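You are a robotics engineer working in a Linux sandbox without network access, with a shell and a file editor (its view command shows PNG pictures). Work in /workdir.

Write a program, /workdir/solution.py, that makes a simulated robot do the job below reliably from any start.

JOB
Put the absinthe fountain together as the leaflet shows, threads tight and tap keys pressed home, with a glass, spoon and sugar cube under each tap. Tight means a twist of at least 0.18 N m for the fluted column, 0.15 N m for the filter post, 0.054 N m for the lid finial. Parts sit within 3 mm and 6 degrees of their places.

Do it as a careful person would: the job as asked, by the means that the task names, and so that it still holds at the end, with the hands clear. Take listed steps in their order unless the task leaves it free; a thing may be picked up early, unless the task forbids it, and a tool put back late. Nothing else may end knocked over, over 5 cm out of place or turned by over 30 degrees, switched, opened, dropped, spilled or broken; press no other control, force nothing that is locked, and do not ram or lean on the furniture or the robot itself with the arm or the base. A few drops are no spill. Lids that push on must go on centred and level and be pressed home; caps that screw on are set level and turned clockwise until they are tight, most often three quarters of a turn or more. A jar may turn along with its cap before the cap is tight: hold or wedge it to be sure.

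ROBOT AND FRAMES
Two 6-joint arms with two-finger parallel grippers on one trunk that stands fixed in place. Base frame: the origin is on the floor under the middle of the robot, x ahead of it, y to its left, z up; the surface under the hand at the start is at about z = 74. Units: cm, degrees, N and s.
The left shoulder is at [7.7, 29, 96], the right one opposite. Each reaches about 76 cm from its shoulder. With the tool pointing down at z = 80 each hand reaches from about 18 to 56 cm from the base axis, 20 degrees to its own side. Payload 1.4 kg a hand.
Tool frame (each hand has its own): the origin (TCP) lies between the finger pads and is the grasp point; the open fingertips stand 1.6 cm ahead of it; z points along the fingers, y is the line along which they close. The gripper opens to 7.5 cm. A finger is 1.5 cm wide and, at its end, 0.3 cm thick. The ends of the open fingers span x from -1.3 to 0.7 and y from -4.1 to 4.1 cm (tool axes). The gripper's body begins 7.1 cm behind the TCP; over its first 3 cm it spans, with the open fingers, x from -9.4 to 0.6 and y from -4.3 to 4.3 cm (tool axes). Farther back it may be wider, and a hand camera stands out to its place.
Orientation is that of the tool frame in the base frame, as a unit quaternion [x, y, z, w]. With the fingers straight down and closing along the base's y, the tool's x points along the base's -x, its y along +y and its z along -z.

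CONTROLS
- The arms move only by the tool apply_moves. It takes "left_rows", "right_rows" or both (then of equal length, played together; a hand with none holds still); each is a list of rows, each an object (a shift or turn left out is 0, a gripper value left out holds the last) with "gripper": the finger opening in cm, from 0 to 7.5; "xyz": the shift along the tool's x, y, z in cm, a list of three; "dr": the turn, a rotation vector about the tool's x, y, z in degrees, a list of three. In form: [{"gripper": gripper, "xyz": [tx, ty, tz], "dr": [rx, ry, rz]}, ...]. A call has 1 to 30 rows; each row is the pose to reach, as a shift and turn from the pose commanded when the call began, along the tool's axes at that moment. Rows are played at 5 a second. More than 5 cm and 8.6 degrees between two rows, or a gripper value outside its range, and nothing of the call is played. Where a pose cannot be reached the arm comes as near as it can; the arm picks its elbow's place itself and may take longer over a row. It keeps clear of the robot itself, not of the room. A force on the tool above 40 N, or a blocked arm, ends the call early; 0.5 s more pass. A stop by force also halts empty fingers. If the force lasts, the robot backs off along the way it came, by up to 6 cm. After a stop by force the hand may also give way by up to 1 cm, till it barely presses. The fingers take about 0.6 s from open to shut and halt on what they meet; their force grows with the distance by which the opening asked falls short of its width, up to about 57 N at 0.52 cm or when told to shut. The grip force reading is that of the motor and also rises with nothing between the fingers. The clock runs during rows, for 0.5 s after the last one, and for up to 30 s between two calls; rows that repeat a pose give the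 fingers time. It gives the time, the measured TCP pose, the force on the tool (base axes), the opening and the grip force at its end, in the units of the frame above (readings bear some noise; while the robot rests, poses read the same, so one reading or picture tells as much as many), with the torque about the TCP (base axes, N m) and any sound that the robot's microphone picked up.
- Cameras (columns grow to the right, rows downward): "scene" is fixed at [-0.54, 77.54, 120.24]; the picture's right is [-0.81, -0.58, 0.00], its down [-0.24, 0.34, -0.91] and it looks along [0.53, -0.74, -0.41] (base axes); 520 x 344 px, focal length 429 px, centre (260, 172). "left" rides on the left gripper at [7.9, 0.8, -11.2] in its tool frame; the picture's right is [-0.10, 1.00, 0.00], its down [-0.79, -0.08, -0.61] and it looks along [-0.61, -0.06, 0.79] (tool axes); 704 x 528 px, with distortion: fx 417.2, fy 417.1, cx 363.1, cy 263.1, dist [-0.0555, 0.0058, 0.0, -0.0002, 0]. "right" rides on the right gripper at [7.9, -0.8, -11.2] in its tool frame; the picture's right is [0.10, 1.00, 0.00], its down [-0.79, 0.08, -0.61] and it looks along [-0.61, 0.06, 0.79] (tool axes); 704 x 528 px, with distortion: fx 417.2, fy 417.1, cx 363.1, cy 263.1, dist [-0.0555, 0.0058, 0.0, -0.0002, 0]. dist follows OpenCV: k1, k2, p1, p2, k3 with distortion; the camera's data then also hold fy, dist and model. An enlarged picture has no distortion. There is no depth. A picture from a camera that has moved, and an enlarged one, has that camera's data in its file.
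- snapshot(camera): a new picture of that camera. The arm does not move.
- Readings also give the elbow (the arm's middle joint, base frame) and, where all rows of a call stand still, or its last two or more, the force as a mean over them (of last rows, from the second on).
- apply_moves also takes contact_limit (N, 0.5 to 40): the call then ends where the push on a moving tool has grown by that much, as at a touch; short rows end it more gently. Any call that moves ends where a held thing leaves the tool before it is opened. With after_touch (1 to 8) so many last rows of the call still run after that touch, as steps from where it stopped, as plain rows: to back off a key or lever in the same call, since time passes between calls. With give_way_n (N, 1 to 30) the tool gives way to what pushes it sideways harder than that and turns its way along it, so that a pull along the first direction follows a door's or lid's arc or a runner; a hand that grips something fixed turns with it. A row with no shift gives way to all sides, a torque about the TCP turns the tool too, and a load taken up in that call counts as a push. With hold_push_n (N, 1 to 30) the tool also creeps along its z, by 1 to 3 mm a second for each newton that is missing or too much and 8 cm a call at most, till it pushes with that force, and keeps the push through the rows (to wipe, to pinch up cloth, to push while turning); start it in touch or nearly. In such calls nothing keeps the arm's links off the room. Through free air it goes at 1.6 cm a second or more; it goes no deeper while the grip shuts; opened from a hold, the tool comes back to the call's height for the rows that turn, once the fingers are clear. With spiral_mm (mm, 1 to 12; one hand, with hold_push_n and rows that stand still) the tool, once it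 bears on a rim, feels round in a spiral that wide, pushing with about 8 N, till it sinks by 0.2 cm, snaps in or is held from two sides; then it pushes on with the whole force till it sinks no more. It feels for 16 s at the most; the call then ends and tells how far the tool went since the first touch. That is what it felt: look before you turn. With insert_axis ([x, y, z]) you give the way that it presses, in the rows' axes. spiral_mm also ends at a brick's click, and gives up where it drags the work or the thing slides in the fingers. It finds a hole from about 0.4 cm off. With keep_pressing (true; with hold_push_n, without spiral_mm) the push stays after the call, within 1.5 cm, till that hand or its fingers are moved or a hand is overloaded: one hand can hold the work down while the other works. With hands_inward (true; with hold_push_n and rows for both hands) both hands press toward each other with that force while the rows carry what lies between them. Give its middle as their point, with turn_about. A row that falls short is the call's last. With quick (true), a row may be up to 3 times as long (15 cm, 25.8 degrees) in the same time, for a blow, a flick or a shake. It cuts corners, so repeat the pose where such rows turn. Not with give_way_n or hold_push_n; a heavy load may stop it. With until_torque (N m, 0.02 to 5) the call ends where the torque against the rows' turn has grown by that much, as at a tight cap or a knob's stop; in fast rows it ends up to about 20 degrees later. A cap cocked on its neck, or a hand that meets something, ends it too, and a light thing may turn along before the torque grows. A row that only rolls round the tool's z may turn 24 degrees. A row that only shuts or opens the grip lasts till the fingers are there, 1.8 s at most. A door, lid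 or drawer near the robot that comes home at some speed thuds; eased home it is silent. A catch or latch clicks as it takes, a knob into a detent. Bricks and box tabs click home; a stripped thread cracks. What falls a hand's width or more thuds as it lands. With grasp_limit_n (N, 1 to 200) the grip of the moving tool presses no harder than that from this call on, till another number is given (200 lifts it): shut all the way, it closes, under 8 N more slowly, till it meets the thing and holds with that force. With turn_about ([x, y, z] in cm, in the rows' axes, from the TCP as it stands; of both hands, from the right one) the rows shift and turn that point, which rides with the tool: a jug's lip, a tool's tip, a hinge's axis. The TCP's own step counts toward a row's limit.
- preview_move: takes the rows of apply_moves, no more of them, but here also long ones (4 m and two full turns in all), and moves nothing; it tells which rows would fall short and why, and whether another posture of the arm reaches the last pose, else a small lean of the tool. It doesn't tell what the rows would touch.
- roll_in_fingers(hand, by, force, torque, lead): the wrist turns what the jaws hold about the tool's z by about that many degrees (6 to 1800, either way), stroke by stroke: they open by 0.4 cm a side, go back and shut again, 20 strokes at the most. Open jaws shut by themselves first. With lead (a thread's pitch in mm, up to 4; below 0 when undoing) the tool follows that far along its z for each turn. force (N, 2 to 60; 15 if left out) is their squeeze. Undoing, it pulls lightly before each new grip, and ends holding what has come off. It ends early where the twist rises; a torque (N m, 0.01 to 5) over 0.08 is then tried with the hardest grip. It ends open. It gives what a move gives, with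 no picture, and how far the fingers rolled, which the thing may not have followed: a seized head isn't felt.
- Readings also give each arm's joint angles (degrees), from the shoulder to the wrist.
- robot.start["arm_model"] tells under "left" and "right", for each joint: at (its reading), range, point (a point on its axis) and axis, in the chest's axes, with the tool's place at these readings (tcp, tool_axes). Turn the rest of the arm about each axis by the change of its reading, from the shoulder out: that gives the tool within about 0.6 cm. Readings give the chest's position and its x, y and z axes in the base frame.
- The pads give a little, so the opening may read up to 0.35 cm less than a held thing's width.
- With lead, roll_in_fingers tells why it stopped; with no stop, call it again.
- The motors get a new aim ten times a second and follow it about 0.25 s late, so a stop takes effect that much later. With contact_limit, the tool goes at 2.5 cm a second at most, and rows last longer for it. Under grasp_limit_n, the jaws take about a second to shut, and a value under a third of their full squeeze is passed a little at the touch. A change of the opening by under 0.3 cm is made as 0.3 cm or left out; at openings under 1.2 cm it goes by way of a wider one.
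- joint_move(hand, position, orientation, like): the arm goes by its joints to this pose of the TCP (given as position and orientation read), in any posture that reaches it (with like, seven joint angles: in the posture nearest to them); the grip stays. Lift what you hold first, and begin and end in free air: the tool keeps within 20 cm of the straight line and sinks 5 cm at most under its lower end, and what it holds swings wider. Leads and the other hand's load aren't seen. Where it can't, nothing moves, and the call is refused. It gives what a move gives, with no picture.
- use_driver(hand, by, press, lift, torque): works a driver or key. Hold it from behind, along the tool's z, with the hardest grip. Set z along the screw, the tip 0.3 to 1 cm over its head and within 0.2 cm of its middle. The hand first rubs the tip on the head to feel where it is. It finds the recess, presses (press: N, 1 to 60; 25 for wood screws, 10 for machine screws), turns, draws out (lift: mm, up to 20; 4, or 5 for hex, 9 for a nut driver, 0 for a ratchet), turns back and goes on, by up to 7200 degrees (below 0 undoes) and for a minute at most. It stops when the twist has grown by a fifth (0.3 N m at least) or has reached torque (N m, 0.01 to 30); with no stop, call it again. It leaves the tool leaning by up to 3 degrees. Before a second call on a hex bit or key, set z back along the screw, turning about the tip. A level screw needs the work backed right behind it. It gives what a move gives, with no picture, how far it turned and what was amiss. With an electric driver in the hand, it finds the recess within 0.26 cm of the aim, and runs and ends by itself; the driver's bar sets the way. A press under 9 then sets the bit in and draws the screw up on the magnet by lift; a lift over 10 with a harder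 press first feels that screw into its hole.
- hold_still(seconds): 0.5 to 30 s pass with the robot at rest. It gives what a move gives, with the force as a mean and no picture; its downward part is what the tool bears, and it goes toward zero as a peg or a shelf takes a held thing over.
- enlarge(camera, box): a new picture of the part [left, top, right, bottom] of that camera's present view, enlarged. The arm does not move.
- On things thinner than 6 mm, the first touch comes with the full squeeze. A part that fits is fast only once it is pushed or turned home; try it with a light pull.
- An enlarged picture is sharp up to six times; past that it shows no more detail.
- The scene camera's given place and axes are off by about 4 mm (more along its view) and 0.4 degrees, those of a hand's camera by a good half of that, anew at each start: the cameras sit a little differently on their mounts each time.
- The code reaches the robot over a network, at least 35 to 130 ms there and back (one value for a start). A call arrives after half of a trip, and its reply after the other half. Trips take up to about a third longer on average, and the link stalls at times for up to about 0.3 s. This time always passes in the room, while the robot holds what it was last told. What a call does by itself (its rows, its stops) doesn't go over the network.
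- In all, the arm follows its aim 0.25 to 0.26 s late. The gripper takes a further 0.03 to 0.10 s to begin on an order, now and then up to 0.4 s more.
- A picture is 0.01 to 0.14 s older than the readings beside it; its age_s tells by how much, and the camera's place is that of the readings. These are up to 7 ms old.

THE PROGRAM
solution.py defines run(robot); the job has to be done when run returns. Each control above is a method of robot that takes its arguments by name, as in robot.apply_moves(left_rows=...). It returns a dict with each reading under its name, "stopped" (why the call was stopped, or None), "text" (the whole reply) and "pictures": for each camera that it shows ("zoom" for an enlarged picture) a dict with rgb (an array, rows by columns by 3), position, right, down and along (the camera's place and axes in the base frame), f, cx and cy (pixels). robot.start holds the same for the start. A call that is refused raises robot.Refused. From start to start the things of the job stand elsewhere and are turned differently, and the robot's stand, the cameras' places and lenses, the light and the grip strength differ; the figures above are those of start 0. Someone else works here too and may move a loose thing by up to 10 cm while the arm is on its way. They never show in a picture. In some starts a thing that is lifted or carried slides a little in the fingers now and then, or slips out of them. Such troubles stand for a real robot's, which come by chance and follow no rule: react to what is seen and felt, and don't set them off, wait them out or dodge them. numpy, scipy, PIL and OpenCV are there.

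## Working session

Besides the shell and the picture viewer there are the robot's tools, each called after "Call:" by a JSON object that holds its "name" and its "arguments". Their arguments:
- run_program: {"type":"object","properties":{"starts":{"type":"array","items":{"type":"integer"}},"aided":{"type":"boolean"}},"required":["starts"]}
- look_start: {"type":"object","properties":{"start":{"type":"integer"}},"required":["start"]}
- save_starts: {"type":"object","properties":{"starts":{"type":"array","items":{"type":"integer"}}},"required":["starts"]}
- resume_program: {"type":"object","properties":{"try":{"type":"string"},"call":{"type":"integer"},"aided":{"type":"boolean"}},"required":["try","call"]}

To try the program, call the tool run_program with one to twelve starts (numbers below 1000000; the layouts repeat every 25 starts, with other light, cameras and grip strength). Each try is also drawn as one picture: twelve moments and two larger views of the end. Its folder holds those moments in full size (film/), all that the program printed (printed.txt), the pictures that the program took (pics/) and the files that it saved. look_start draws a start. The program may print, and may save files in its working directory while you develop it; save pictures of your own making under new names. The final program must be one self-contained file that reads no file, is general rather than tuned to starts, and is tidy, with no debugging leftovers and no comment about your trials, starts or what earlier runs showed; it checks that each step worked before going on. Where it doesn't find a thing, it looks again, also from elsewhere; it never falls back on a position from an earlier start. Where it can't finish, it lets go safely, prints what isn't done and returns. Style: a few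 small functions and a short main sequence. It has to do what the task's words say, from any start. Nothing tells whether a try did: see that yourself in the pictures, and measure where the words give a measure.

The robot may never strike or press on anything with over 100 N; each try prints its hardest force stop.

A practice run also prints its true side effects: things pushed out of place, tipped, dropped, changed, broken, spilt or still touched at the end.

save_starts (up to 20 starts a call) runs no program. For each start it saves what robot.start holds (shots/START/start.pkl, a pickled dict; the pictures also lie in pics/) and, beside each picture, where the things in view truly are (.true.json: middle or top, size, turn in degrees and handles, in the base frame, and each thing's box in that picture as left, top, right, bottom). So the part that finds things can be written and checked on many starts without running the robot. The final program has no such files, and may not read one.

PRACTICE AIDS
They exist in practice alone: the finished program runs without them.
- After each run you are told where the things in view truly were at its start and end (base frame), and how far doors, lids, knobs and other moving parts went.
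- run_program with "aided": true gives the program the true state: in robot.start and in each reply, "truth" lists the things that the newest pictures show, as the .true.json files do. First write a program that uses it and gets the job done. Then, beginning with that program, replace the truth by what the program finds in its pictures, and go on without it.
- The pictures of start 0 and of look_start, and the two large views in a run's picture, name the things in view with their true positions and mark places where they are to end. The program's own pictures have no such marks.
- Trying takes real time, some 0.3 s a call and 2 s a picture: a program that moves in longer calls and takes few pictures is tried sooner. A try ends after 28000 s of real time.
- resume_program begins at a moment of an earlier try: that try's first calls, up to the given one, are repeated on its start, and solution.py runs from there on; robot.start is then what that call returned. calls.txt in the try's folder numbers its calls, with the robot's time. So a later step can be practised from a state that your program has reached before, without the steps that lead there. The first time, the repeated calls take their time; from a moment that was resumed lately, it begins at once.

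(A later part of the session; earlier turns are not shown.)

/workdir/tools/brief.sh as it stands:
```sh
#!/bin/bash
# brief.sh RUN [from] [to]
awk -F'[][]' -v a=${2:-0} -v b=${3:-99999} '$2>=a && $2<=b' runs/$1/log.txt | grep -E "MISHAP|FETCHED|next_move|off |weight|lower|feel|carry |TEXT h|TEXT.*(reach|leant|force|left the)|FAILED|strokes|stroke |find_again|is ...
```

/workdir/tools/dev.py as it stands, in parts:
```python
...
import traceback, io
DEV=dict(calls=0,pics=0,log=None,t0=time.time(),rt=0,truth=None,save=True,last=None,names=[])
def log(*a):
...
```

```bash
cd /workdir; sed -i 's/last=None,names=\[\])/last=None,names=[],yaws={})/' tools/dev.py; grep -n "^DEV=" tools/dev.py; cat src/r_job.py src/m_hands.py
```

```text
3:DEV=dict(calls=0,pics=0,log=None,t0=time.time(),rt=0,truth=None,save=True,last=None,names=[],yaws={})


# ---------------------------------------------------------------- the job

# The leaflet's steps: the part, what it goes on, its height on that, and how far above that the two first meet.
LEAFLET = [("foot", "plinth", 1.6, 3.4), ("column", "plinth", 3.8, 1.2), ("knop", "column", 10.8, 6.8),
           ("crosspiece", "column", 12.4, 5.2), ("gasket", "column", 15.4, 2.2), ("bowl", "column", 15.9, 1.7),
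           ("post", "column", 16.3, 1.3), ("lid", "bowl", 8.4, 0.6), ("finial", "lid", 3.4, 1.0),
           ("key", "crosspiece", 1.8, 1.2), ("saucer", "plinth", 1.1, 0.5), ("glass", "saucer", 0.3, 1.1),
           ("spoon", "glass", 10.5, 0.0), ("sugar", "spoon", 0.2, 0.0)]
SETTING = ("saucer", "glass", "spoon", "sugar")
TAP = 10
# Spoons lie across the plinth. The crosspiece is set ahead by the little that tightening the post drags it.
YAWS = {"spoon": 90, "crosspiece": 1.2}


def find_things(world):
    """Finds all the things, and makes sure of the parts that were not clear."""
    world.wake()
    with world.aloft():
        take_stock(world, world.survey())
        for thing in world.things[1:]:
            if thing.kind in HOLDS and thing.doubtful and not is_there(world, thing):
                find_again(world, thing)


def assign_places(world):
    """Gives each part its place, and lists the parts in the leaflet's order; of a pair, the left one comes first."""
    def all_of(kind):
        return sorted((t for t in world.things if t.kind == kind), key=lambda t: -t.position[1])

    for kind, base, height, entry in LEAFLET:
        parts, bases = all_of(kind), all_of(base)
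        offsets = (TAP, -TAP) if len(parts) > len(bases) else (0, 0)
        for part, base, offset in zip(parts, bases * 2, offsets):
            part.home, part.place = part.pose, Place(base, pose((offset, 0, height), (0, 0, YAWS.get(kind, 0))), entry)
            world.loose.append(part)
    world.parts = list(world.loose)


def in_place(part, share):
    """Whether a part is at its place, within a share of the 3 mm and 6 degrees allowed.

    What a pin guides gets more room; the crosspiece gets less, as its turn shifts the taps.
    """
    T = inv(part.place.pose) @ part.pose
    yaw = wrap(heading(T[:3, 0]), PERIODS.get(part.kind, 0.1)) * (2.5 if part.kind == "crosspiece" else 1)
    aside, above = norm(T[:2, 3]) / (1 if part.kind in SETTING else 2.5), T[2, 3] - 1.5 * CATCH.get(part.kind, 0)
    return part.parent is part.place.base and max(aside / 0.3, above / 0.4, np.hypot(lean(T), yaw) / 6) < share


def centre(world, place):
    """Shifts a place halfway from its base's middle to the spot under the tap, so that small errors don't add up."""
    T = inv(world.plinth.pose) @ place.base.pose
    x, _, z = apply(T, place.seat[2, 3] * UP)
    place.seat[:2, 3] = np.clip(apply(inv(T), (np.copysign(TAP, x), 0, z))[:2] / 2, -0.12, 0.12)


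def fetch(world, part):
    """One move toward having a part at a place from which it can be taken later."""
    move = next_move(world, part, False)
    carry(world, move)
    return move.thing is part


def mount(world, part):
    """One step toward having a part at its place and fastened. Gives whether it is so."""
    if not in_place(part, min(0.55 + 0.05 * part.steps, 0.9) if part.steps < 13 else 3):
        if part.kind in PERCHED:
            centre(world, part.place)
        carry(world, next_move(world, part))
        return False
    if part.kind in THREADS:
        screw(world, part)
    if part.kind == "key":
        press_home(world, part)
    return True


def free_hands(world, onward=False):
    """Puts down what the hands hold (onward: where it was to go, if they can), and takes them clear."""
    for arm in world.arms:
        thing = arm.held
        if thing and not (onward and get_rid(world, arm, [arm.move.place]) or get_rid(world, arm, free_places(world, thing))):
            raise Failed(f"found no room for the {thing.kind}")
        if arm.hold:
            draw_back(arm, arm.hold.opening)


def note_drop(arm):
    """The held thing has left the fingers: it has slid down to its seat, or lies on the table."""
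    thing, place, arm.held = arm.held, arm.held.place, None
    if norm(apply(inv(place.pose), thing.position)[:2]) < 2:
        thing.put(place.base, place.seat, LOOSE * (2, 2, 1, 0.5, 0.5, 6))
    else:
        thing.put(None, ground(thing.shape, thing.pose), LOOSE)


def recover(world, mishap):
    """Makes good a step that went wrong, and what goes wrong in doing so."""
    lost = []
    for _ in range(4):
        print("Trouble:", mishap)
        thing = getattr(mishap, "thing", None)
        lost += [thing] * (thing not in lost + [None, world.plinth])
        try:
            for arm in world.arms:
                if thing and arm.held is thing:
                    note_drop(arm)
                if arm.hold and not arm.held:
                    draw_back(arm, arm.hold.opening)
            shifted = not has_stayed(world, world.plinth)
            if shifted:
                find_again(world, world.plinth)
            free_hands(world, shifted)
            while lost:
                find_again(world, lost[0])
                del lost[0]
            return
        except Failed as another:
            mishap = another
    raise mishap


def attempt(world, step, part):
    """Takes one step for a part, and makes good what goes wrong. Gives what the step tells."""
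    part.steps += 1
    if part.steps > 16:
        raise Failed(f"gave up on the {part.kind}")
    try:
        return step(world, part)
    except Failed as mishap:
        part.mishaps += 1
        recover(world, mishap)


def clear_ways(world):
    """Moves the parts that the rising fountain would shut off."""
    for part in world.parts:
        for _ in range(4):
            if not shut_off(world, part) or attempt(world, fetch, part):
                break


def review(world):
    """Looks at the table setting from several sides, and finds again what isn't seen there."""
    for sugar in world.parts[-2:]:
        stack = [part for part in world.parts if part.kind in SETTING and part in lineage(sugar)]
        focus = np.concatenate([points_of(part) for part in stack])
        for part in stack:
            unsettle(part)
        looks = [world.look([camera], stack, focus) for camera in world.circle_round(stack[1:], stack[1].centre, 2)]
        for part in stack:
            if looks and max(scores[part] for scores in looks) < SEEN:
                recover(world, Lost(part, f"the {part.kind} is not at its place"))


def assemble(world):
    """Mounts the parts in order. Those of the table setting that are seen to have shifted are set again."""
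    while world.loose:
        if attempt(world, mount, world.loose[0]):
            del world.loose[0]
        if not world.loose:
            review(world)
        world.loose = [part for part in world.parts if part in world.loose
                       or part.kind in SETTING and not in_place(part, 0.95 if part.steps < 13 else 3)]


def run(robot):
    world = World(robot)
    try:
        find_things(world)
        assign_places(world)
        clear_ways(world)
        assemble(world)
        amiss = ", ".join(part.kind for part in world.parts if part.kind in SETTING and not in_place(part, 1))
        print(f"Not quite at its place: {amiss}" if amiss else "The fountain is ready.")
    except (Failed, robot.Refused) as reason:
        print(f"Stopped: {reason}. Not done:", ", ".join(part.kind for part in world.loose) or "all of it")
    for finish in (free_hands, World.stand_back):
        with contextlib.suppress(Failed, robot.Refused):
            finish(world)


# ---------------------------------------------------------------- picking and placing

# How far above their seats the threads and tapers catch.
CATCH = {"column": 0.5, "post": 0.6, "finial": 0.4, "key": 0.5}
# Parts that nothing guides to their places.
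PERCHED = ("glass", "spoon", "sugar")


def unsettle(base):
    """Allows for the shift of a base that lies loose, after work on it."""
    if base.kind in ("crosspiece", "lid", "saucer", "glass", "spoon"):
        base.loosen([0.2, 0.2, 1.5, 0.08, 0.08, 0.02] if base.kind != "crosspiece" else [0.1, 0.1, 2.5, 0, 0, 0])


def inspect(world, cameras, thing):
    """Measures a thing and what it stands on; gives how well it fitted."""
    return world.look(cameras, [t for t in (thing.parent, thing) if t in world.things], points_of(thing))[thing]


def confirm(world, arm, thing):
    """Measures a thing from both hands, and makes sure that it is there."""
    if inspect(world, [arm.camera, arm.other.camera], thing) < SEEN:
        raise Lost(thing, f"the {thing.kind} is not where it should be")


def reach_for(world, arm, thing, hold, grip):
    """Puts the open fingers round a thing. The tool follows what is seen of its place and heading."""
    planned, under = thing.pose @ grip, ground(thing.shape, thing.pose)

    def target():
        T = ground(thing.shape, thing.pose) @ inv(under) @ planned
        return over_table(moved(T, apply(thing.pose, grip[:3, 3])), hold.opening)

    arm.approach(hold.away(planned), hold.opening)
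    if thing.parent is None:
        thing.loosen([0, 0, 2, 0.15, 0.15, 0])
    confirm(world, arm, thing)
    arm.hold = hold
    arm.settle(hold.away(target(), 2), near=0.2, tries=3)
    inspect(world, [arm.camera], thing)
    arm.settle(target(), near=0.12, tries=3)


def draw_back(arm, opening, pressing=True):
    """Opens the fingers, and takes them away from what they are round."""
    hold, arm.hold, arm.held = arm.hold, None, None
    if pressing:
        arm.follow([arm.tool.angles])
    arm.grip(opening)
    arm.glide(hold.away(arm.tool.pose), 0.7)


def pick(world, move):
    """Takes a thing and lifts it."""
    thing, arm, hold, lift = move.thing, move.arm, move.hold, lift_of(move.thing)
    reach_for(world, arm, thing, hold, move.grip)
    with contextlib.suppress(Lost):  # the thing may swing round as the fingers shut
        arm.grip(0, hold.squeeze)
    arm.grip(0, rows=1)
    if not hold.fits(arm.opening):
        raise Lost(thing, f"missed the {thing.kind}")
    thing.hand_over(arm.tool)
    thing.loosen([1.5, 1.5, 2, 0.08, 0.15, 0.08])
    arm.held, arm.move = thing, move
    arm.glide(rise(lift) @ arm.tool.pose, 0.5)
    if hold.use != "grab":
        inspect(world, [arm.camera], thing)


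def offset(place, seat, thing):
    """How far a thing is from its seat, in the place's axes."""
    return apply(inv(place.pose), thing.position) - seat[:3, 3]


def height_over(place, seat, thing):
    return offset(place, seat, thing)[2]


def stage(arm, place, seat):
    """Takes the held thing to where it has most room, a little above its place."""
    space = Space(arm, postures=())
    poses = [place.pose @ rise(place.entry + height) @ seat @ inv(arm.held.local) for height in (0.5, 1, 1.5, 2)]
    arm.approach(max(poses, key=lambda T: space.room(arm.solve(T)) if arm.slack(arm.postures(T)) > 3 else -9))


def align(world, arm, place, seat, height, near):
    """Brings the held thing to that height over its seat."""
    thing, base, cameras = arm.held, place.base, [arm.camera, arm.other.camera, world.scene]
    for _ in range(5):
        radius, top = np.clip(thing.shape.cloud[:, 1].max(), 1.6, 5), height_over(place, seat, thing) + 1.8
        focus = apply(place.pose, np.r_[circle(radius, top, n=12), circle(radius, place.entry - 1.5, n=12)])
        scores = world.look(cameras, [base, thing], focus)
        if scores[base] < 0.5 and world.scene in cameras:
            if not has_stayed(world, world.plinth):
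                raise Lost(world.plinth, "the fountain has been moved")
            if scores[base] < SEEN and base.kind in SETTING:
                confirm(world, arm, base)
        if scores[thing] < SEEN + 0.05 * (not thing.shape.clear):
            thing.loosen([6, 6, 6, 0.4, 0.1, 0.4])
            continue
        above, cameras = place.pose @ rise(height) @ seat, cameras[:2]
        miss = apply(inv(above), thing.position)
        if norm(miss[:2]) < near and abs(miss[2]) < 0.2 and norm(turn_of(inv(above) @ thing.pose)) < 1.2:
            return
        arm.settle(above @ inv(thing.local), thing.local[:3, 3], near * 0.7)


def lower(arm, place, seat, height, push=0, step=0.25):
    """Lowers the held thing to that height over its seat; gives the height that it got to."""
    arm.slide(place.pose @ rise(height) @ seat @ inv(arm.held.local), step, push)
    *aside, height = offset(place, seat, arm.held)
    if norm(aside) > 1.2:
        arm.slide(rise(place.entry + 1 - height) @ arm.tool.pose, 0.4)
        raise Lost(place.base, f"the {arm.held.kind} has been drawn aside")
    return height


def feel_round(arm, place, seat, radius):
    """Slides the held thing in a spiral over what it rests on, pressing lightly."""
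    t = np.linspace(0, 1, 29)[1:]
    height, turns = height_over(place, seat, arm.held) - 0.3, 6 * np.pi * t ** 0.8
    path = [arm.solve(place.pose @ pose((r * np.cos(a), r * np.sin(a), height)) @ seat @ inv(arm.held.local))
            for r, a in zip(radius * np.minimum(0.3 + t, 5 - 5 * t), turns)]
    arm.follow([q for q in path if q is not None])


def thread_on(arm, place, seat):
    """Lowers the held thing onto its pin or into its recess, feeling for the way if need be. Gives whether it is down."""
    stop = CATCH.get(arm.held.kind, 0)
    first, inside = max(place.entry - 0.7, stop - 0.15), max(place.entry - 0.35, stop + 0.2)
    for radius in (0.3, 0.55, None):
        if lower(arm, place, seat, first) < inside:
            if any(lower(arm, place, seat, stop, push, 0.4) < stop + 0.2 for push in (0.7, 2, 4)):
                return True
        if radius:
            feel_round(arm, place, seat, radius)
    return False


def perch(arm, place, seat):
    """Brings the held thing down to a hair above its seat, anew from above while it ends up aside. Gives whether it is there."""
    aim = hair = 0.06 * UP
    for near in (0.07, 0.07, 0.08, 0.09, 0.1, 0.12):
        arm.slide(place.pose @ pose(aim) @ seat @ inv(arm.held.local), 0.15)
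        miss = offset(place, seat, arm.held) - hair
        if norm(miss[:2]) < near and miss[2] < 0.13:
            return True
        aim = np.clip(aim - 0.5 * miss, -0.2, 0.2)
        arm.slide(rise(0.4) @ arm.tool.pose, 0.2)
    return False


def insert(world, arm, place, seat):
    """Threads the held thing onto its place, or sets it on it; seat is its pose in the place's axes."""
    thing, entry = arm.held, place.entry
    stage(arm, place, seat)
    thing.loosen([2, 2, 2, 0.15, 0.1, 0.15])
    unsettle(place.base)
    for _ in range(4):
        align(world, arm, place, seat, entry + (0.5 if entry == 0 else 0.35), 0.1 if thing.kind in PERCHED else 0.07)
        if (perch if thing.kind in PERCHED else thread_on)(arm, place, seat):
            return
        arm.glide(place.pose @ rise(entry + 0.4) @ seat @ inv(thing.local), 0.4)
        thing.loosen([1, 1, 1, 0.08, 0.06, 0.08])
    raise Failed(f"the {thing.kind} does not go in")


def set_down(arm, T):
    """Sets the held thing down on the table, at that pose."""
    goal = T @ inv(arm.held.local)
    arm.approach(rise(2) @ goal)
    arm.settle(rise(0.5) @ goal, near=0.15, tries=3)
    arm.slide(rise(-0.15) @ goal, 0.2)


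def deliver(world, arm, place, seat):
    """Puts the held thing at a place, lets go of it and sees where it has come to rest."""
    thing, hold, base = arm.held, arm.hold, place.base
    if base is None:
        set_down(arm, place.pose @ seat)
        thing.put(None, place.seat, spread_of(thing.kind, place.seat) * (1, 1, 1, 0.5, 0.5, 1))
    else:
        insert(world, arm, place, seat)
        thing.put(base, place.seat @ rise(CATCH.get(thing.kind, 0)), [1.2, 1.2, 3, 0.15, 0.15, 0.15])
        unsettle(base)
    draw_back(arm, min(WIDE, arm.opening + 0.9), base is None or thing.kind not in PERCHED[1:])
    if hold.use == "grab":
        raise Lost(thing, f"the {thing.kind} may have rolled")
    confirm(world, arm, thing)


def attend(world, move):
    """Has the other hand watch the place that a move leads to."""
    thing, place = move.thing, move.place
    start, goal = thing.pose @ move.grip, place.pose @ move.pose @ move.grip
    tools = [rise(place.entry) @ goal, rise(place.entry + 2) @ goal, goal, start, rise(lift_of(thing)) @ start]
    watch(world, move.arm, [thing, place.base], apply(place.pose, place.entry * UP), tools + [move.hold.away(T) for T in tools])


def carry(world, move):
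    """Makes one planned move."""
    attend(world, move)
    pick(world, move)
    deliver(world, move.arm, move.place, move.pose)


def get_rid(world, arm, places):
    """Puts the held thing at the best of some places that its grip allows. Gives whether there was one."""
    thing, hold = arm.held, arm.hold
    spaces = spaces_for(world, [thing] + [place.base for place in places])
    spaces[arm].load = spaces[arm].load[:0]
    options = [(value, place, X @ hold.pose @ inv(arm.move.grip)) for place in places
               for value, X in ways(spaces, thing, place.pose, [(arm, hold)], place.entry + 0.5, True).values()]
    if options:
        _, place, X = max(options, key=lambda option: option[0])
        arm.move = arm.move._replace(place=place, pose=X)
        attend(world, arm.move)
        deliver(world, arm, place, X)
    return bool(options)


# ---------------------------------------------------------------- screwing and pressing

# Each thread's pitch, the twist at which to stop, the squeeze that bears it, and the push on the part.
# The push on the finial keeps the lid from turning with it.
THREADS = {"column": (0.125, 0.3, 52, 1), "post": (0.125, 0.18, 36, 1), "finial": (0.1, 0.08, 35, 12)}


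def plan_strokes(world, thing):
    """The arm, the hold and the widest free arc of headings (clockwise) for turning a part on its thread."""
    spaces, turns, plans = spaces_for(world, [thing, thing.place.base]), np.arange(360, -360, -6), []
    spins = np.array([spin(turn) for turn in turns[:60]])
    for arm, hold in itertools.product(world.arms, [h for h in HOLDS[thing.kind] if h.use == "fit" and h.width > 2]):
        poses = thing.place.pose @ spins @ hold.pose
        q = arm.postures(np.array([poses, rise(1.2) @ poses, hold.away(rise(1) @ poses)]))
        free = [slack > 4 and spaces[arm].room(posture, [hold.width + 0.8]) > 0.3
                for posture, slack in zip(q[0], arm.slack(q[:2]).min(0))]
        for ok, run in itertools.groupby(range(120), lambda i: free[i % 60]):
            run = list(run)
            cut = max(0, len(run) - 23) // 2
            arc = turns[run[cut:len(run) - cut]]
            if ok and len(arc) > 3 and arm.slack(q[2, run[len(run) // 2] % 60]) > 2:
                plans.append((np.log(len(arc)) + 0.02 * cut - hold.cost / 2 + whim(thing), arm, hold, arc))
    if not plans:
        raise Failed(f"can't reach the {thing.kind} to turn it")
    return max(plans, key=lambda plan: plan[0])[1:]


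def arc_path(arm, thing, arc):
    path = [arm.solve(thing.pose @ spin(turn) @ arm.hold.pose) for turn in arc]
    if any(q is None for q in path):
        raise Failed(f"can't reach the {thing.kind} to turn it")
    return path


def stroke(arm, thing, arc, pitch, torque, squeeze, push):
    """Turns a part through an arc, or till it resists, and comes back with open fingers. Gives whether it resisted."""
    path, end, resists = arc_path(arm, thing, arc), len(arc) - 1, False
    arm.follow(path[:1], push, 0, True, grasp_limit_n=squeeze)
    if not arm.hold.fits(arm.opening):
        raise Failed(f"missed the {thing.kind}")
    try:
        arm.follow(path[1:] + path[-1:] * 2, [push] * end + [0, 0], until_torque=torque)
    except Resisted:
        end, resists = np.argmin(np.linalg.norm(path - arm.tool.angles, axis=1)), True
    arm.follow(path[end::-1] + path[:1], 0, arm.hold.width + 0.8, True)
    arm.trim(path[0])
    gap = height_over(thing.place, np.eye(4), thing)
    thing.local = rise(-np.clip(gap, 0, pitch * (arc[0] - arc[end]) / 360)) @ thing.local
    return resists


def screw(world, thing):
    """Turns a part till it has gone all the way down and twice resists with more than the twist that makes it tight."""
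    (pitch, torque, squeeze, push), place = THREADS[thing.kind], thing.place
    arm, hold, arc = plan_strokes(world, thing)
    tools = [thing.pose @ spin(turn) @ hold.pose for turn in np.roll(np.linspace(arc[0], arc[-1], 5), 3)]
    watch(world, arm, [thing, place.base], thing.position, tools + [hold.away(T) for T in tools])
    reach_for(world, arm, thing, hold, spin(arc[len(arc) // 2]) @ hold.pose)
    arm.follow(arc_path(arm, thing, arc[len(arc) // 2::-1]), 0, hold.width + 0.8, True)
    gap, stops = height_over(place, np.eye(4), thing), 0
    for _ in range(int(2.5 * CATCH[thing.kind] / pitch) + 5):
        count = 1 + (299 if gap > 0.05 else 120) // (arc[0] - arc[-1])
        resists = any(stroke(arm, thing, arc, pitch, torque, squeeze, push) for _ in range(count))
        thing.put(place.base, rise(height_over(place, np.eye(4), thing)) @ place.seat, [0.3, 0.3, 0, 0.03, 0.03, 0.1])
        unsettle(place.base)
        inspect(world, [arm.other.camera, arm.camera], thing)
        before, gap = gap, height_over(place, np.eye(4), thing)
        stops = (stops + resists) * (gap < 0.25)
        if stops > 1 or resists and stops and stroke(arm, thing, arc[:7], pitch, torque, squeeze, push):
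            arm.follow(arc_path(arm, thing, arc[:len(arc) // 2 + 1]))
            return draw_back(arm, arm.opening)
        if before - gap < 0.4 * pitch:
            squeeze, push = min(1.15 * squeeze, 60), min(1.15 * push, 16)
    raise Failed(f"the {thing.kind} does not come tight")


# A key goes home when it is squeezed together with the spout under it.
PINCHES = [Hold(aimed(0.9 * UP, yaw, 0, roll), 0, 0.7, 4.7, 36, 2.4) for yaw in range(0, 180, 10) for roll in (90, -90)]


def press_home(world, key):
    """Presses a key into its tap, till it snaps in or the fingers tell that it is all the way down."""
    options = ways(spaces_for(world, [key, key.parent]), key, key.pose, itertools.product(world.arms, PINCHES), 0)
    if not options:
        raise Failed("can't reach the key to press it")
    (arm, hold), (_, X) = max(options.items(), key=lambda option: option[1][0])
    tool = key.pose @ X @ hold.pose
    watch(world, arm, [key, key.parent], key.position + UP, [tool, hold.away(tool)])
    reach_for(world, arm, key, hold, rise(-0.2) @ X @ hold.pose)
    if not any("snap" in arm.grip(0, squeeze, rows=6)["text"] or 4.3 < arm.opening < 4.6 for squeeze in (hold.squeeze, 60)):
        raise Failed("the key does not go home")
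    draw_back(arm, hold.opening)
    key.put(key.parent, key.place.seat, [0.3, 0.3, 3, 0.03, 0.03, 0.15])
    confirm(world, arm, key)
```

```bash
cd /workdir; cat src/k_plan.py src/g_world.py
```

```text
# ---------------------------------------------------------------- choosing grips

class Hold:
    """One way to hold a part: a tool pose in its axes, with the fingertips `depth` beyond that pose's origin.

    It serves for `use`: "fit" (up to the part's place), "move" (about the table) or "grab" (the same, but it
    may shift the part). The tool leaves it backward or `upward`. It may set the part down leaning by up to `tip`.
    """

    def __init__(self, T, cost, depth, width, squeeze, spare=2.0, upward=False, tip=0, use="fit"):
        self.pose = T @ pose((0.45 * depth - 0.22, 0, depth - 1.6))
        self.cost, self.width, self.squeeze, self.opening = cost, width, squeeze, min(WIDE, width + spare)
        self.upward, self.tip, self.use = upward, tip, use

    def fits(self, opening):
        """Whether fingers that have shut to that opening hold the part."""
        return abs(opening - self.width) < (1.6 if self.use == "grab" else 0.45) and opening > 0.2

    def away(self, T, distance=3.5):
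        """The tool's pose T, drawn back from the part."""
        return rise(distance) @ T if self.upward else rise(0.15 * distance) @ T @ rise(-distance)


PITCHES = (-60, -52, -44, -35, -25, -18, -10, 0, 8, 14, 18, 22, 26, 30, 33, 36, 38, 40, 42, 44, 46, 48, 51, 55, 60, 66, 74, 84,
           96, 108, 118)


def holds(point, pitches, *details, yaws=(0,), leans=(0,), roll=0, cost=0, **more):
    """Holds of a part at one point; pitches gives the least, the best and the greatest, leans turn round its x."""
    low, best, high = pitches
    return [Hold(pose(point, (aside, 0, 0)) @ aimed((0, 0, 0), yaw, pitch, roll),
                 cost + abs(pitch - best) / 50 + abs(wrap(yaw, 90)) / 80 + abs(aside) / 15, *details, **more)
            for pitch in PITCHES if low <= pitch <= high for yaw in yaws for aside in leans]


def grabs(height):
    """Holds of any small part from any side, in the axes of the table under it."""
    return [Hold(aimed(height * UP, yaw, pitch), 3 - pitch / 50, 0.5, 2.4, 8, use="grab")
            for pitch in PITCHES[15:25] for yaw in range(0, 360, 15)]


HOLDS = {
    "foot": holds((0, 0, 2.05), (33, 55, 84), 0.6, 2.6, 25),
    "column": holds((0, 0, 10.5), (0, 44, 60), 0.9, 2.8, 30) + holds((0, 0, 13.5), (14, 44, 66), 0.8, 0.76, 40, cost=4)
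    + holds((0, 0, 8.2), (0, 22, 36), 0.9, 2.3, 45, 1.6, cost=1.5),
    "knop": holds((0, 0, 1.15), (36, 55, 84), 0.6, 3.2, 15) + holds((0, 0, 0.8), (0, 18, 26), 0.6, 3.2, 15, cost=1),
    "crosspiece": holds((0, 0, 2.4), (33, 55, 84), 0.7, 3.4, 40, 1.6, yaws=(0, 18, -18, 33, -33))
    + holds((3.4, 0, 2.05), (60, 74, 96), 0.7, 0.76, 50, 1.3, yaws=[180], leans=(20, -20, 38, -38, 52, -52), use="move")
    + holds((3.4, 0, 2.05), (74, 84, 84), 0.7, 0.76, 50, 1.3, yaws=[180], leans=(135, -135), cost=-5, use="move"),
    "gasket": holds((0, 0, 0.5), (36, 51, 84), 0.3, 3.6, 6),
    "bowl": holds((0, 4.3, 8.4), (14, 36, 51), 1.0, 0.5, 25, 1.8, True, yaws=(0, 180)),
    "post": holds((0, 0, 7.2), (44, 51, 66), 0.5, 2.6, 30, 1.2, True) + holds((0, 0, 7.7), (36, 46, 46), 0.35, 2.6, 30, 1.0, True, cost=1)
    + holds((0, 0, 6.9), (-60, 22, 26), 0.6, 2.6, 30, 1.3, use="move")
    + holds((0, 0, 6.9), (0, 0, 51), 0.6, 2.6, 30, 1.3, roll=180, use="move"),
    "lid": holds((0, 0, 3.1), (30, 42, 74), 0.6, 1.8, 35, tip=6),
    "finial": holds((0, 0, 0.7), (-25, 14, 40), 0.6, 2.2, 20, 1.6) + grabs(1.2),
    "key": holds((0, 0, 2.25), (-25, 0, 18), 0.35, 2.3, 30, 1.6, yaws=[90]) + grabs(1.05),
    "saucer": holds((0, 0, 1.6), (33, 40, 74), 0.6, 5.8, 15, 1.4, tip=4),
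    "glass": holds((0, 0, 7.5), (14, 22, 40), 1.2, 5.9, 12),
    "spoon": holds((8.2, 0, 0.1), (36, 51, 66), 0.7, 1.2, 20, yaws=[180])
    + holds((9, 0, 0.1), (60, 60, 84), 0.7, 1.3, 20, upward=True, yaws=[180], leans=(0, 12, -12, 22, -22), cost=0.4)
    + holds((8.2, 0, 0.1), (74, 96, 118), 0.7, 1.2, 20, 1.3, leans=(0, 12, -12, 24, -24, 34, -34), use="move"),
    "sugar": holds((-0.2, 0, 1.3), (14, 38, 74), 0.35, 1.6, 6, 1.6, tip=18) + grabs(1.2),
}
# The turns about their axes that leave things the same; the others are round.
PERIODS = {"crosspiece": 180, "key": 180, "sugar": 90, "spoon": 360}
# The tilts at which parts may be put down on the table, if not just upright.
RESTS = {"post": (0, 91), "column": (0, 90), "crosspiece": (0, 90), "finial": (103,), "key": (104,)}
Move = collections.namedtuple("Move", "merit thing arm hold grip place pose")


class Place:
    """A pose for a part in the axes of a base (None: the table); entry is the height at which the two first meet."""

    def __init__(self, base, seat, entry=0.0):
        self.base, self.seat, self.entry = base, seat, entry

    @property
    def pose(self):
        return self.seat if self.base is None else self.base.pose @ self.seat


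def over_table(T, opening):
    """Tool poses, raised a little where the fingertips would meet the table."""
    tips = np.array([(x, y * opening / 2, 1.6, 1) for x in (0.75, -0.3) for y in (1, -1)])
    out = T.copy()
    out[..., 2, 3] += np.clip(TABLE + 0.1 - (T[..., 2, :] @ tips.T).min(-1), 0, 0.3)
    return out


def best_pose(space, hold, poses, costs, opening, lift):
    """At which of some tool poses it is best to be, to draw back and to lift, as (merit, index); None if at none."""
    poses = over_table(poses, opening)
    q = space.arm.postures(np.array([poses, hold.away(poses), rise(lift) @ poses]))
    slack, best = space.arm.slack(q).min(0), None
    bounds = 0.7 * np.log((2 + np.clip(slack, 0, 23)) / 25) - 0.004 * abs(q[0, :, 4] - 90) - costs
    for i in sorted(np.flatnonzero(slack > 1), key=lambda i: -bounds[i]):
        room = 1.2
        for posture, width in zip(q[:, i], (opening, opening, hold.width)):
            if room > 0.2 and (best is None or bounds[i] + np.log(room / 1.2) > best[0]):
                room = min(room, space.room(posture, [width]))
        if room > 0.2 and (best is None or bounds[i] + np.log(room / 1.2) > best[0]):
            best = bounds[i] + np.log(room / 1.2), i
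    return best


def leaning(shape, hold, angle):
    """A held part, leaning by that angle with the tool and with its lowest point as low as before."""
    T = pose(turn=hold.pose[:3, 1] * angle)
    return rise(-apply(T, shape.cloud)[:, 2].min()) @ T if angle else T


def ground(shape, T):
    """The table under the middle of a thing at T, turned as the thing is."""
    return pose((*apply(T, shape.middle)[:2], TABLE), (0, 0, heading(T[:3, 2 if lean(T) > 30 else 0])))


def whim(thing):
    """Some chance in the choices for a thing, so that what went wrong isn't tried the same way again."""
    return RNG.normal(0, 0.2 * min(thing.mishaps, 3))


def ways(spaces, thing, T, choices, lift=2.0, putting=False):
    """For each (arm, hold) that can take or put a thing at about T: the merit, and the thing's pose in T's axes."""
    out, spins = {}, np.array([spin(turn) for turn in range(0, 360, PERIODS.get(thing.kind, 8))])
    for arm, hold in choices:
        if thing.kind == "post" and hold.use == "fit" and lean(T) > 30:
            continue  # too short a grip to lift it level
        turns = (inv(T) @ ground(thing.shape, T))[None] if hold.use == "grab" else spins
        tips = [0, -0.5, -1, 0.5, 1] if putting and hold.tip else [0]
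        poses = np.concatenate([turns @ leaning(thing.shape, hold, tip * hold.tip) for tip in tips])
        best = best_pose(spaces[arm], hold, T @ poses @ hold.pose, (hold.cost + np.repeat(np.abs(tips), len(turns))) / 2,
                         hold.width + 0.9 if putting else hold.opening, lift)
        if best:
            out[arm, hold] = best[0] + whim(thing), poses[best[1]]
    return out


def free_places(world, thing):
    """Places where a thing can be put down for a while: on the table, not behind the plinth; a spoon on a glass or its rest."""
    others = np.concatenate([apply(t.pose, t.shape.cloud) for t in world.things if t is not thing])
    tree, spots, places = cKDTree(others[:, :2]), table_grid(AREA, 2, 0).reshape(-1, 3), []
    if thing.kind == "spoon":
        glasses = [t for t in world.things if t.kind == "glass" and t not in [u.parent for u in world.things if u is not thing]]
        places = [Place(glass, thing.place.seat @ spin(turn)) for glass in glasses for turn in range(0, 360, 15)]
        places = [p for p in places if np.linalg.norm(others - apply(p.pose, (9, 0, 0)), axis=1).min() > 4]
        return places + [Place(None, thing.home)] * (thing.parent is not None)
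    beside, before, _ = apply(inv(world.plinth.pose), spots).T
    spots = spots[(world.top.gap(spots) < 0) & (before > 4 - abs(beside)) & (np.linalg.norm(spots - thing.position, axis=1) > 5)]
    reach = np.min([abs(np.linalg.norm((spots - arm.origin[:3, 3])[:, :2], axis=1) - 42) for arm in world.arms], 0)
    worth = np.minimum(tree.query(spots[:, :2])[0], 6) - 0.15 * reach - 0.05 * abs(spots[:, 1])
    for _ in range(14 if thing.kind in RESTS else 24):
        spot = spots[np.argmax(worth)]
        worth[np.linalg.norm(spots - spot, axis=1) < 6] = -99
        places += [Place(None, pose(spot, (0, 0, yaw)) @ rest_pose(thing.kind, tilt)) for tilt in RESTS.get(thing.kind, [0])
                   for yaw in range(0, 360 if tilt else PERIODS.get(thing.kind, 1), 30)]
    return [p for p in places if tree.query(apply(p.seat, thing.shape.cloud[::5])[:, :2])[0].min() > 2]


def lift_of(thing):
    """How far a thing has to be lifted to be free."""
    return thing.place.entry + 0.6 if thing.parent is thing.place.base else 2.2 if thing.kind in ("column", "gasket") else 1.3


def spaces_for(world, touching, ignoring=()):
    return {arm: Space(arm, touching=touching, postures=(), ignoring=ignoring) for arm in world.arms}


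def plan_move(world, thing, direct=True, ignoring=()):
    """The first move on a thing's best way to its place, with up to two stops (or at least one) for a new grip."""
    goal, spaces = thing.place, spaces_for(world, [thing], ignoring)
    choices = list(itertools.product(world.arms, HOLDS[thing.kind]))
    start = ways(spaces_for(world, [thing, thing.parent], ignoring), thing, thing.pose, choices, lift_of(thing))
    end = ways(spaces_for(world, [thing, goal.base], ignoring), thing, goal.pose,
               [key for key in choices if key[1].use == "fit"], goal.entry + 0.5, True)
    onward, moves = {key: (value, goal, X) for key, (value, X) in end.items()}, []
    for count in range(3):
        moves += [Move(start[key][0] + value, thing, *key, start[key][1] @ key[1].pose, place, X @ inv(start[key][1]))
                  for key, (value, place, X) in onward.items() if key in start and (direct or count)]
        if count == 2 or not start or any(move.merit > (-3, -8)[count] for move in moves):
            return max(moves, key=lambda move: move.merit, default=None)
        later = dict(sorted(onward.items(), key=lambda x: -x[1][0])[:24])
        worth = {stop: max((value + later[key][0] - 1.5 for key, (value, _) in ways(spaces, thing, stop.pose, later).items()),
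                           default=-99) for stop in free_places(world, thing)}
        wanted, onward = sorted(start, key=lambda key: -start[key][0])[:24], {}
        wanted += [key for key in choices if key[1].use != "grab" and key not in wanted and count == 0]
        for stop in [stop for stop in sorted(worth, key=worth.get, reverse=True)[:24] if worth[stop] > -99]:
            for key, (value, X) in ways(spaces, thing, stop.pose, wanted, putting=True).items():
                if key not in onward or value + worth[stop] > onward[key][0]:
                    onward[key] = value + worth[stop], stop, X


def next_move(world, thing, direct=True):
    """The next move of a thing toward its place or, if another part is on it or in the way, of that part."""
    for load in world.things:
        if load.parent is thing:
            return next_move(world, load, False)
    move, others = plan_move(world, thing, direct), [t for t in world.loose if t is not thing]
    if move is None or move.merit < -7:
        free = plan_move(world, thing, direct, others)
        if free and others and (move is None or free.merit > move.merit + 2):
            tools = [thing.pose @ free.grip, free.place.pose @ free.pose @ free.grip]
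            tree = cKDTree(np.concatenate([apply(X, shape.cloud) for T in tools for near in (T, free.hold.away(T))
                                           for shape, X in free.arm.bodywork(free.arm.solve(near))]))
            move = plan_move(world, min(others, key=lambda t: tree.query(points_of(t))[0].min()), False) or move
    if move is None:
        raise Blocked(f"found no way to move the {thing.kind}")
    return move


def shut_off(world, thing):
    """Whether the parts that come before a thing will make it hard to reach."""
    earlier = world.loose[:world.loose.index(thing)]
    was = [(t.parent, t.local) for t in earlier]
    for t in earlier:
        t.parent, t.local = t.place.base, t.place.seat
    spaces = spaces_for(world, [thing], [t for t in world.loose if t not in earlier + [thing]])
    found = ways(spaces, thing, thing.pose, itertools.product(world.arms, HOLDS[thing.kind]))
    for t, (parent, local) in zip(earlier, was):
        t.parent, t.local = parent, local
    return bool(earlier) and all(value + hold.cost / 2 < -1.2 for (_, hold), (value, _) in found.items())


def watch(world, worker, subjects, point, tools):
    """Takes the other arm out of the way of some tool poses, to where it sees a point on the subjects from aside of the first."""
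    arm, postures = worker.other, [q for q in map(worker.solve, tools) if q is not None]
    space, ahead = Space(arm, postures=postures), unit(point - (tools[0] @ worker.camera.local)[:3, 3])
    solids = [(t.shape, t.pose) for t in world.things if t not in subjects] + worker.bodywork(postures[0])

    def worth(T):
        q = arm.solve(T)
        if q is None or space.room(q) < 4:
            return 0
        seen, ray = sight(arm.camera, T @ arm.camera.local, point + 0.3 * UP, solids)
        return seen * (0.1 + norm(np.cross(ray, ahead))) * (0.6 + 0.4 * norm(ray[:2]))

    rated = sorted(((worth(T), T) for T in lookouts(arm, point, (12, 25, 40), (26, 34, 42))), key=lambda x: -x[0])
    if rated and worth(arm.tool.pose) > 0.85 * rated[0][0]:
        return
    for tried, T in enumerate([T for value, T in rated[:1] + rated[:40:5] if value > 0.3]):
        with contextlib.suppress(Failed):
            if tried or Space(arm).room(arm.solve(T)) < 3.5:
                world.park(arm if tried > 1 else worker)
            return arm.travel(T, 0)
    world.park(arm)


# ---------------------------------------------------------------- the robot's picture of the world

WEIGHTS = {"foot": 1.8, "column": 1.8, "knop": 0.2, "crosspiece": 1.7, "bowl": 2.0, "post": 0.7, "lid": 1.4, "finial": 0.5,
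           "key": 0.3, "saucer": 0.65, "glass": 1.4, "spoon": 0.25}
# Tool poses (x, y, z, yaw, pitch, roll) from which the left hand's camera covers its half of the table.
SURVEY = [(44, 4, 100, 0, 70, 25), (28, -4, 100, -60, 80, -25), (20, 4, 100, 30, 90, 0), (36, 14, 106, -10, 58, -15),
          (44, 28, 100, 0, 60, 25), (48, 28, 104, -30, 70, -25), (44, 28, 100, 60, 80, -25), (36, 28, 100, 60, 88, -25),
          (20, 36, 100, -30, 80, 0), (32, 44, 100, -75, 88, -25)]
PARKED = (24, 42, 103, 20, 78, 0)
SEEN = 0.33  # the least score of a convincing fit
# Parts that shift easily and show clear edges; where they fit poorly, they are sought a little farther.
SHIFTY = ("foot", "knop", "crosspiece", "gasket", "post", "finial", "key", "saucer", "spoon", "sugar")


def mirrored(side, x, y, z, yaw, pitch, roll):
    return aimed((x, side * y, z), side * yaw, pitch, side * roll)


def lookouts(arm, point, slopes, distances):
    """Tool poses in reach from which the hand's camera looks at a point."""
    poses = []
    for yaw, slope, far in itertools.product(range(-120, 121, 15), slopes, distances):
        T = aimed((0, 0, 0), yaw, slope + 24)
        poses.append(moved(T, point - far * aimed(point, yaw, slope)[:3, 2] - (T @ arm.camera.local)[:3, 3]))
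    return np.array(poses)[arm.slack(arm.postures(np.array(poses))) > 2]


def sight(camera, T, point, solids):
    """How well a camera at T would see the room round a point, past some solids; and in which direction it would look."""
    (column, row), spots = camera.lens.project(apply(inv(T), point)), point + circle(1.2, n=8)[:-1]
    hidden = np.any([shape.hides(apply(inv(X), spots), apply(inv(X), T[:3, 3])) for shape, X in solids], 0)
    ray = point - T[:3, 3]
    return (1 - hidden.mean()) * (30 / norm(ray)) ** 0.4 * (40 < column < 660 and 40 < row < 260), unit(ray)


class World:
    """The arms, the cameras and the things on the table."""

    def __init__(self, robot):
        self.robot, self.belief, self.things, self.loose, self.wary = robot, Filter(), [], [], False
        self.arms = [Arm(self, "left", 1), Arm(self, "right", -1)]
        self.scene = Body(self.belief, "scene", camera_pose(robot.start["pictures"]["scene"]), [0.4] * 5 + [0.6])
        self.cameras = [self.scene] + [arm.camera for arm in self.arms]
        for camera in self.cameras:
            camera.lens = Picture(robot.start["pictures"][camera.kind], camera)

    def take(self, camera, box=None):
        """A new picture, enlarged if a box is given."""
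        reply = self.robot.enlarge(camera=camera.kind, box=box) if box else self.robot.snapshot(camera=camera.kind)
        picture = Picture(next(iter(reply["pictures"].values())), camera)
        picture.postures = [arm.state for arm in self.arms]
        return picture

    def wake(self):
        """Lifts the hands from where they start, and shuts them."""
        for arm in self.arms:
            arm.follow(np.linspace(arm.tool.angles, arm.tool.angles - (0, 11, 0, 0, 0, 0), 4), opening=0)

    def park(self, arm):
        goal = mirrored(arm.side, *PARKED)
        if norm(untwist(inv(goal) @ arm.tool.pose)) > 4:
            with contextlib.suppress(Blocked):
                arm.travel(goal, None if arm.held else 0)

    def free_arms(self):
        return [arm for arm in self.arms if arm.held is None]

    def stand_back(self):
        for arm in sorted(self.arms, key=lambda a: a.side * a.tool.pose[1, 3]):
            arm.soar()
            self.park(arm)

    @contextlib.contextmanager
    def aloft(self):
        """Keeps the hands above all things, while their places are in doubt."""
        was = self.wary
        if not was:
            self.stand_back()
        self.wary = True
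        try:
            yield
        finally:
            self.wary = was

    def survey(self, jitter=0):
        """Pictures of the whole table from both hands."""
        pictures = []
        for arm in self.free_arms():
            self.park(arm.other)
            for view in SURVEY:
                with contextlib.suppress(Failed):
                    arm.travel(mirrored(arm.side, *(view + jitter * RNG.normal(0, (2, 2, 0.5, 6, 2, 6)))))
                    pictures.append(self.take(arm.camera))
        return pictures

    def circle_round(self, subjects, point, count):
        """Takes the hands to places from which they look at a point on some things from different sides. Yields each one's camera."""
        solids, views, chosen = [(t.shape, t.pose) for t in self.things if t not in subjects], [], []
        for arm in self.free_arms():
            space = Space(arm, postures=())
            for T in lookouts(arm, point, (15, 28, 40, 52, 64), (32, 40, 48, 56)):
                if space.room(arm.solve(T)) > 2:
                    worth, ray = sight(arm.camera, T @ arm.camera.local, point, solids)
                    views.append([worth * (0.1 - ray[2]) ** 2 * RNG.uniform(0.8, 1), ray, arm, T])
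        for _ in range(count if views else 0):
            worth, ray, arm, T = max(views, key=lambda view: view[0])
            chosen += [(arm, T)] * bool(worth)
            for view in views:
                view[0] *= min(1, 1.5 * norm(view[1] - ray))
        for arm, T in sorted(chosen, key=lambda view: (view[0].side, view[1][1, 3])):
            with contextlib.suppress(Failed):
                self.park(arm.other)
                arm.travel(T, 0)
                yield arm.camera

    def blockers(self, camera, thing=None):
        """What may hide something from a camera, in its axes."""
        back = inv(camera.pose)
        solids = [(t.shape, t.pose) for t in self.things if t is not thing]
        for arm in self.arms:
            solids += arm.bodywork()[:3 if arm.camera is camera else None]
        return [(shape, back @ T) for shape, T in solids]

    def measure(self, picture, thing, least=SEEN, shape=None):
        """Fits a thing in a picture and, if that is convincing, corrects the estimates. Gives the fit."""
        T, H = self.belief.relative(thing, picture.camera)
        cov, blockers = H @ self.belief.cov @ H.T, self.blockers(picture.camera, thing)
        fit = Fit(picture, shape or thing.shape, T, cov, blockers)
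        if thing.kind in SHIFTY and 0 < fit.score < 0.55:
            slip = [3, 3, 3, 0.25, 0.25, 0.25] if isinstance(thing.parent, Joints) else [0.5, 0.5, 4, 0.25, 0.25, 0.1]
            wider = Fit(picture, thing.shape, T, cov + thing.doubt(slip), blockers)
            if wider.score > max(0.5, fit.score + 0.12):
                thing.loosen(slip)
                fit = wider
        if fit.score > least:
            self.belief.update(H, fit.weight, fit.pull)
        return fit

    def shown(self, camera, points):
        """Where some points are in a camera's view; those outside it or hidden by an arm are left out."""
        seen = apply(inv(camera.pose), points)
        keep = camera.lens.inside(camera.lens.project(seen)) & (seen[:, 2] > 3)
        for shape, T in self.blockers(camera)[len(self.things):]:
            keep[keep] = ~shape.hides(apply(inv(T), seen[keep]), inv(T)[:3, 3])
        return camera.lens.project(seen[keep]), seen[keep, 2]

    def close_up(self, camera, focus, margin=0.8):
        """An enlarged picture of the room round some points, or None if the camera sees too few of them."""
        (pixels, depths), size = self.shown(camera, focus), camera.lens.size
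        if len(pixels) > 0.2 * len(focus):
            share = np.clip(((np.ptp(pixels, axis=0) + 2 * margin * camera.lens.f / depths.mean()) / size).max(), 0.14, 1)
            corner = np.clip((pixels.min(0) + pixels.max(0) - share * size) / 2, 0, size * (1 - share))
            return self.take(camera, [int(v) for v in np.r_[corner, corner + share * size]])

    def look(self, cameras, things, focus):
        """Measures things in enlarged pictures. Gives each thing's best score."""
        scores = dict.fromkeys(things, 0.0)
        for picture in filter(None, (self.close_up(camera, focus) for camera in cameras)):
            for thing in things:
                scores[thing] = max(scores[thing], self.measure(picture, thing).score)
        return scores

    def recall(self, postures):
        """Lets the arms' models stand as they stood for an earlier picture."""
        for arm, (read, opening) in zip(self.arms, postures):
            arm.tool.sense(read)
            arm.opening = opening

    def place(self, picture):
        """Notes where a picture was taken from, and which of it the arms leave free."""
        self.recall(picture.postures)
        picture.pose, picture.free = picture.camera.pose, np.ones(picture.size[::-1], np.uint8)
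        for arm in self.arms:
            for shape, T in arm.bodywork()[:3 if arm.camera is picture.camera else None]:
                for solid in shape.solids:
                    corners = apply(inv(picture.pose) @ T, solid.hull.points)
                    if corners[:, 2].min() > 0.5:
                        outline = cv2.convexHull(picture.project(corners).astype(np.int32))
                        cv2.fillConvexPoly(picture.free, outline, 0)
        picture.free = cv2.erode(picture.free, np.ones((13, 13)), borderValue=0)
```

Call:
{"name": "run_program", "arguments": {"starts": [14], "aided": true}}

```text
start 14: the program ran to its end; ended at 230 s after 161 calls; force stops 0; side effects: none; picture: runs/043_start14/film.png
truly, at the start (base frame, cm): marble plinth middle [41.4, 6.9, 76.5], turned -95.0 degrees; bell foot middle [28.8, 27.2, 75.1], turned -89.0 degrees; green knop middle [49.1, 29.9, 74.8], turned 27.0 degrees; tap crosspiece middle [21.0, 7.0, 75.5], turned -90.0 degrees; rubber gasket middle [30.6, 0.6, 75.6], turned -81.0 degrees; fountain bowl middle [62.0, 22.6, 78.5], turned -81.0 degrees; domed lid middle [33.0, 37.1, 76.2], turned -84.0 degrees; pewter saucer middle [53.5, 6.9, 74.7], turned -163.0 degrees; absinthe glass middle [46.7, -15.7, 79.2], turned 126.0 degrees; slotted spoon middle [18.9, -22.7, 75.6], turned -96.0 degrees; sugar cube middle [26.3, 16.2, 74.7], turned 146.0 degrees; pewter saucer middle [35.7, -25.8, 74.7], turned 83.0 degrees; absinthe glass middle [51.1, -32.7, 79.2], turned -40.0 degrees; slotted spoon middle [24.3, -23.2, 75.6], turned -96.0 degrees; sugar cube middle [28.5, -4.8, 74.7], turned 72.0 degrees; fluted column middle [19.1, 37.3, 84.6], turned -83.0 degrees
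truly, at the end (base frame, cm): marble plinth middle [41.4, 6.9, 76.5], turned -95.0 degrees; bell foot middle [28.8, 27.2, 75.1], turned -89.0 degrees; green knop middle [49.1, 29.9, 74.8], turned 27.0 degrees; tap crosspiece middle [21.0, 7.0, 75.5], turned -90.0 degrees; rubber gasket middle [30.6, 0.6, 75.6], turned -81.0 degrees; fountain bowl middle [62.0, 22.6, 78.5], turned -81.0 degrees; domed lid middle [33.0, 37.1, 76.2], turned -84.0 degrees; absinthe glass middle [46.7, -15.7, 79.2], turned 126.0 degrees; slotted spoon middle [18.5, -22.3, 75.6], turned -96.0 degrees; sugar cube middle [26.3, 16.2, 74.7], turned 146.0 degrees; pewter saucer middle [35.7, -25.8, 74.7], turned 83.0 degrees; absinthe glass middle [51.1, -32.7, 79.2], turned -40.0 degrees; slotted spoon middle [27.8, -23.6, 74.1], turned -144.0 degrees; sugar cube middle [28.5, -4.8, 74.7], turned 72.0 degrees; fluted column middle [19.1, 37.3, 84.6], turned -83.0 degrees; filter post middle [59.1, 33.0, 75.2], turned -178.0 degrees
26 0.7 20 0.09 0.09 [(18.9, 0), (25.0, 65)]
30 0.7 20 0.09 0.09 [(18.9, 0), (25.7, 60)]
30 0.95 20 1.21 1.21 [(18.9, 0), (27.3, 15)]
34 0.95 20 0.00 0.00 [(18.8, 0), (27.2, 5)]
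34 0.95 8 0.00 0.00 [(18.6, 0), (27.3, 5)]
34 0.7 8 0.00 0.00 [(18.6, 0), (27.3, 5)]
38 0.95 8 0.07 0.07 [(18.5, 0), (27.7, 51)]
{}
calls 161 pics 49 real 208 robot 182 cpu 27 mem 451
```

```bash
cd /workdir; cat runs/041_start14/printed.txt | tail -12; tools/brief.sh runs/041_start14 930 1400 2>/dev/null | cut -c1-170 | head -60
```

```text
Trouble: found no way to move the spoon
Trouble: found no way to move the spoon
Trouble: found no way to move the spoon
Trouble: found no way to move the spoon
Trouble: found no way to move the spoon
Trouble: found no way to move the spoon
Trouble: found no way to move the spoon
Trouble: found no way to move the spoon
Trouble: found no way to move the spoon
Trouble: found no way to move the spoon
FAILED gave up on the spoon
calls 1139 pics 372 real 2983 robot 2778 cpu 167 mem 451
```

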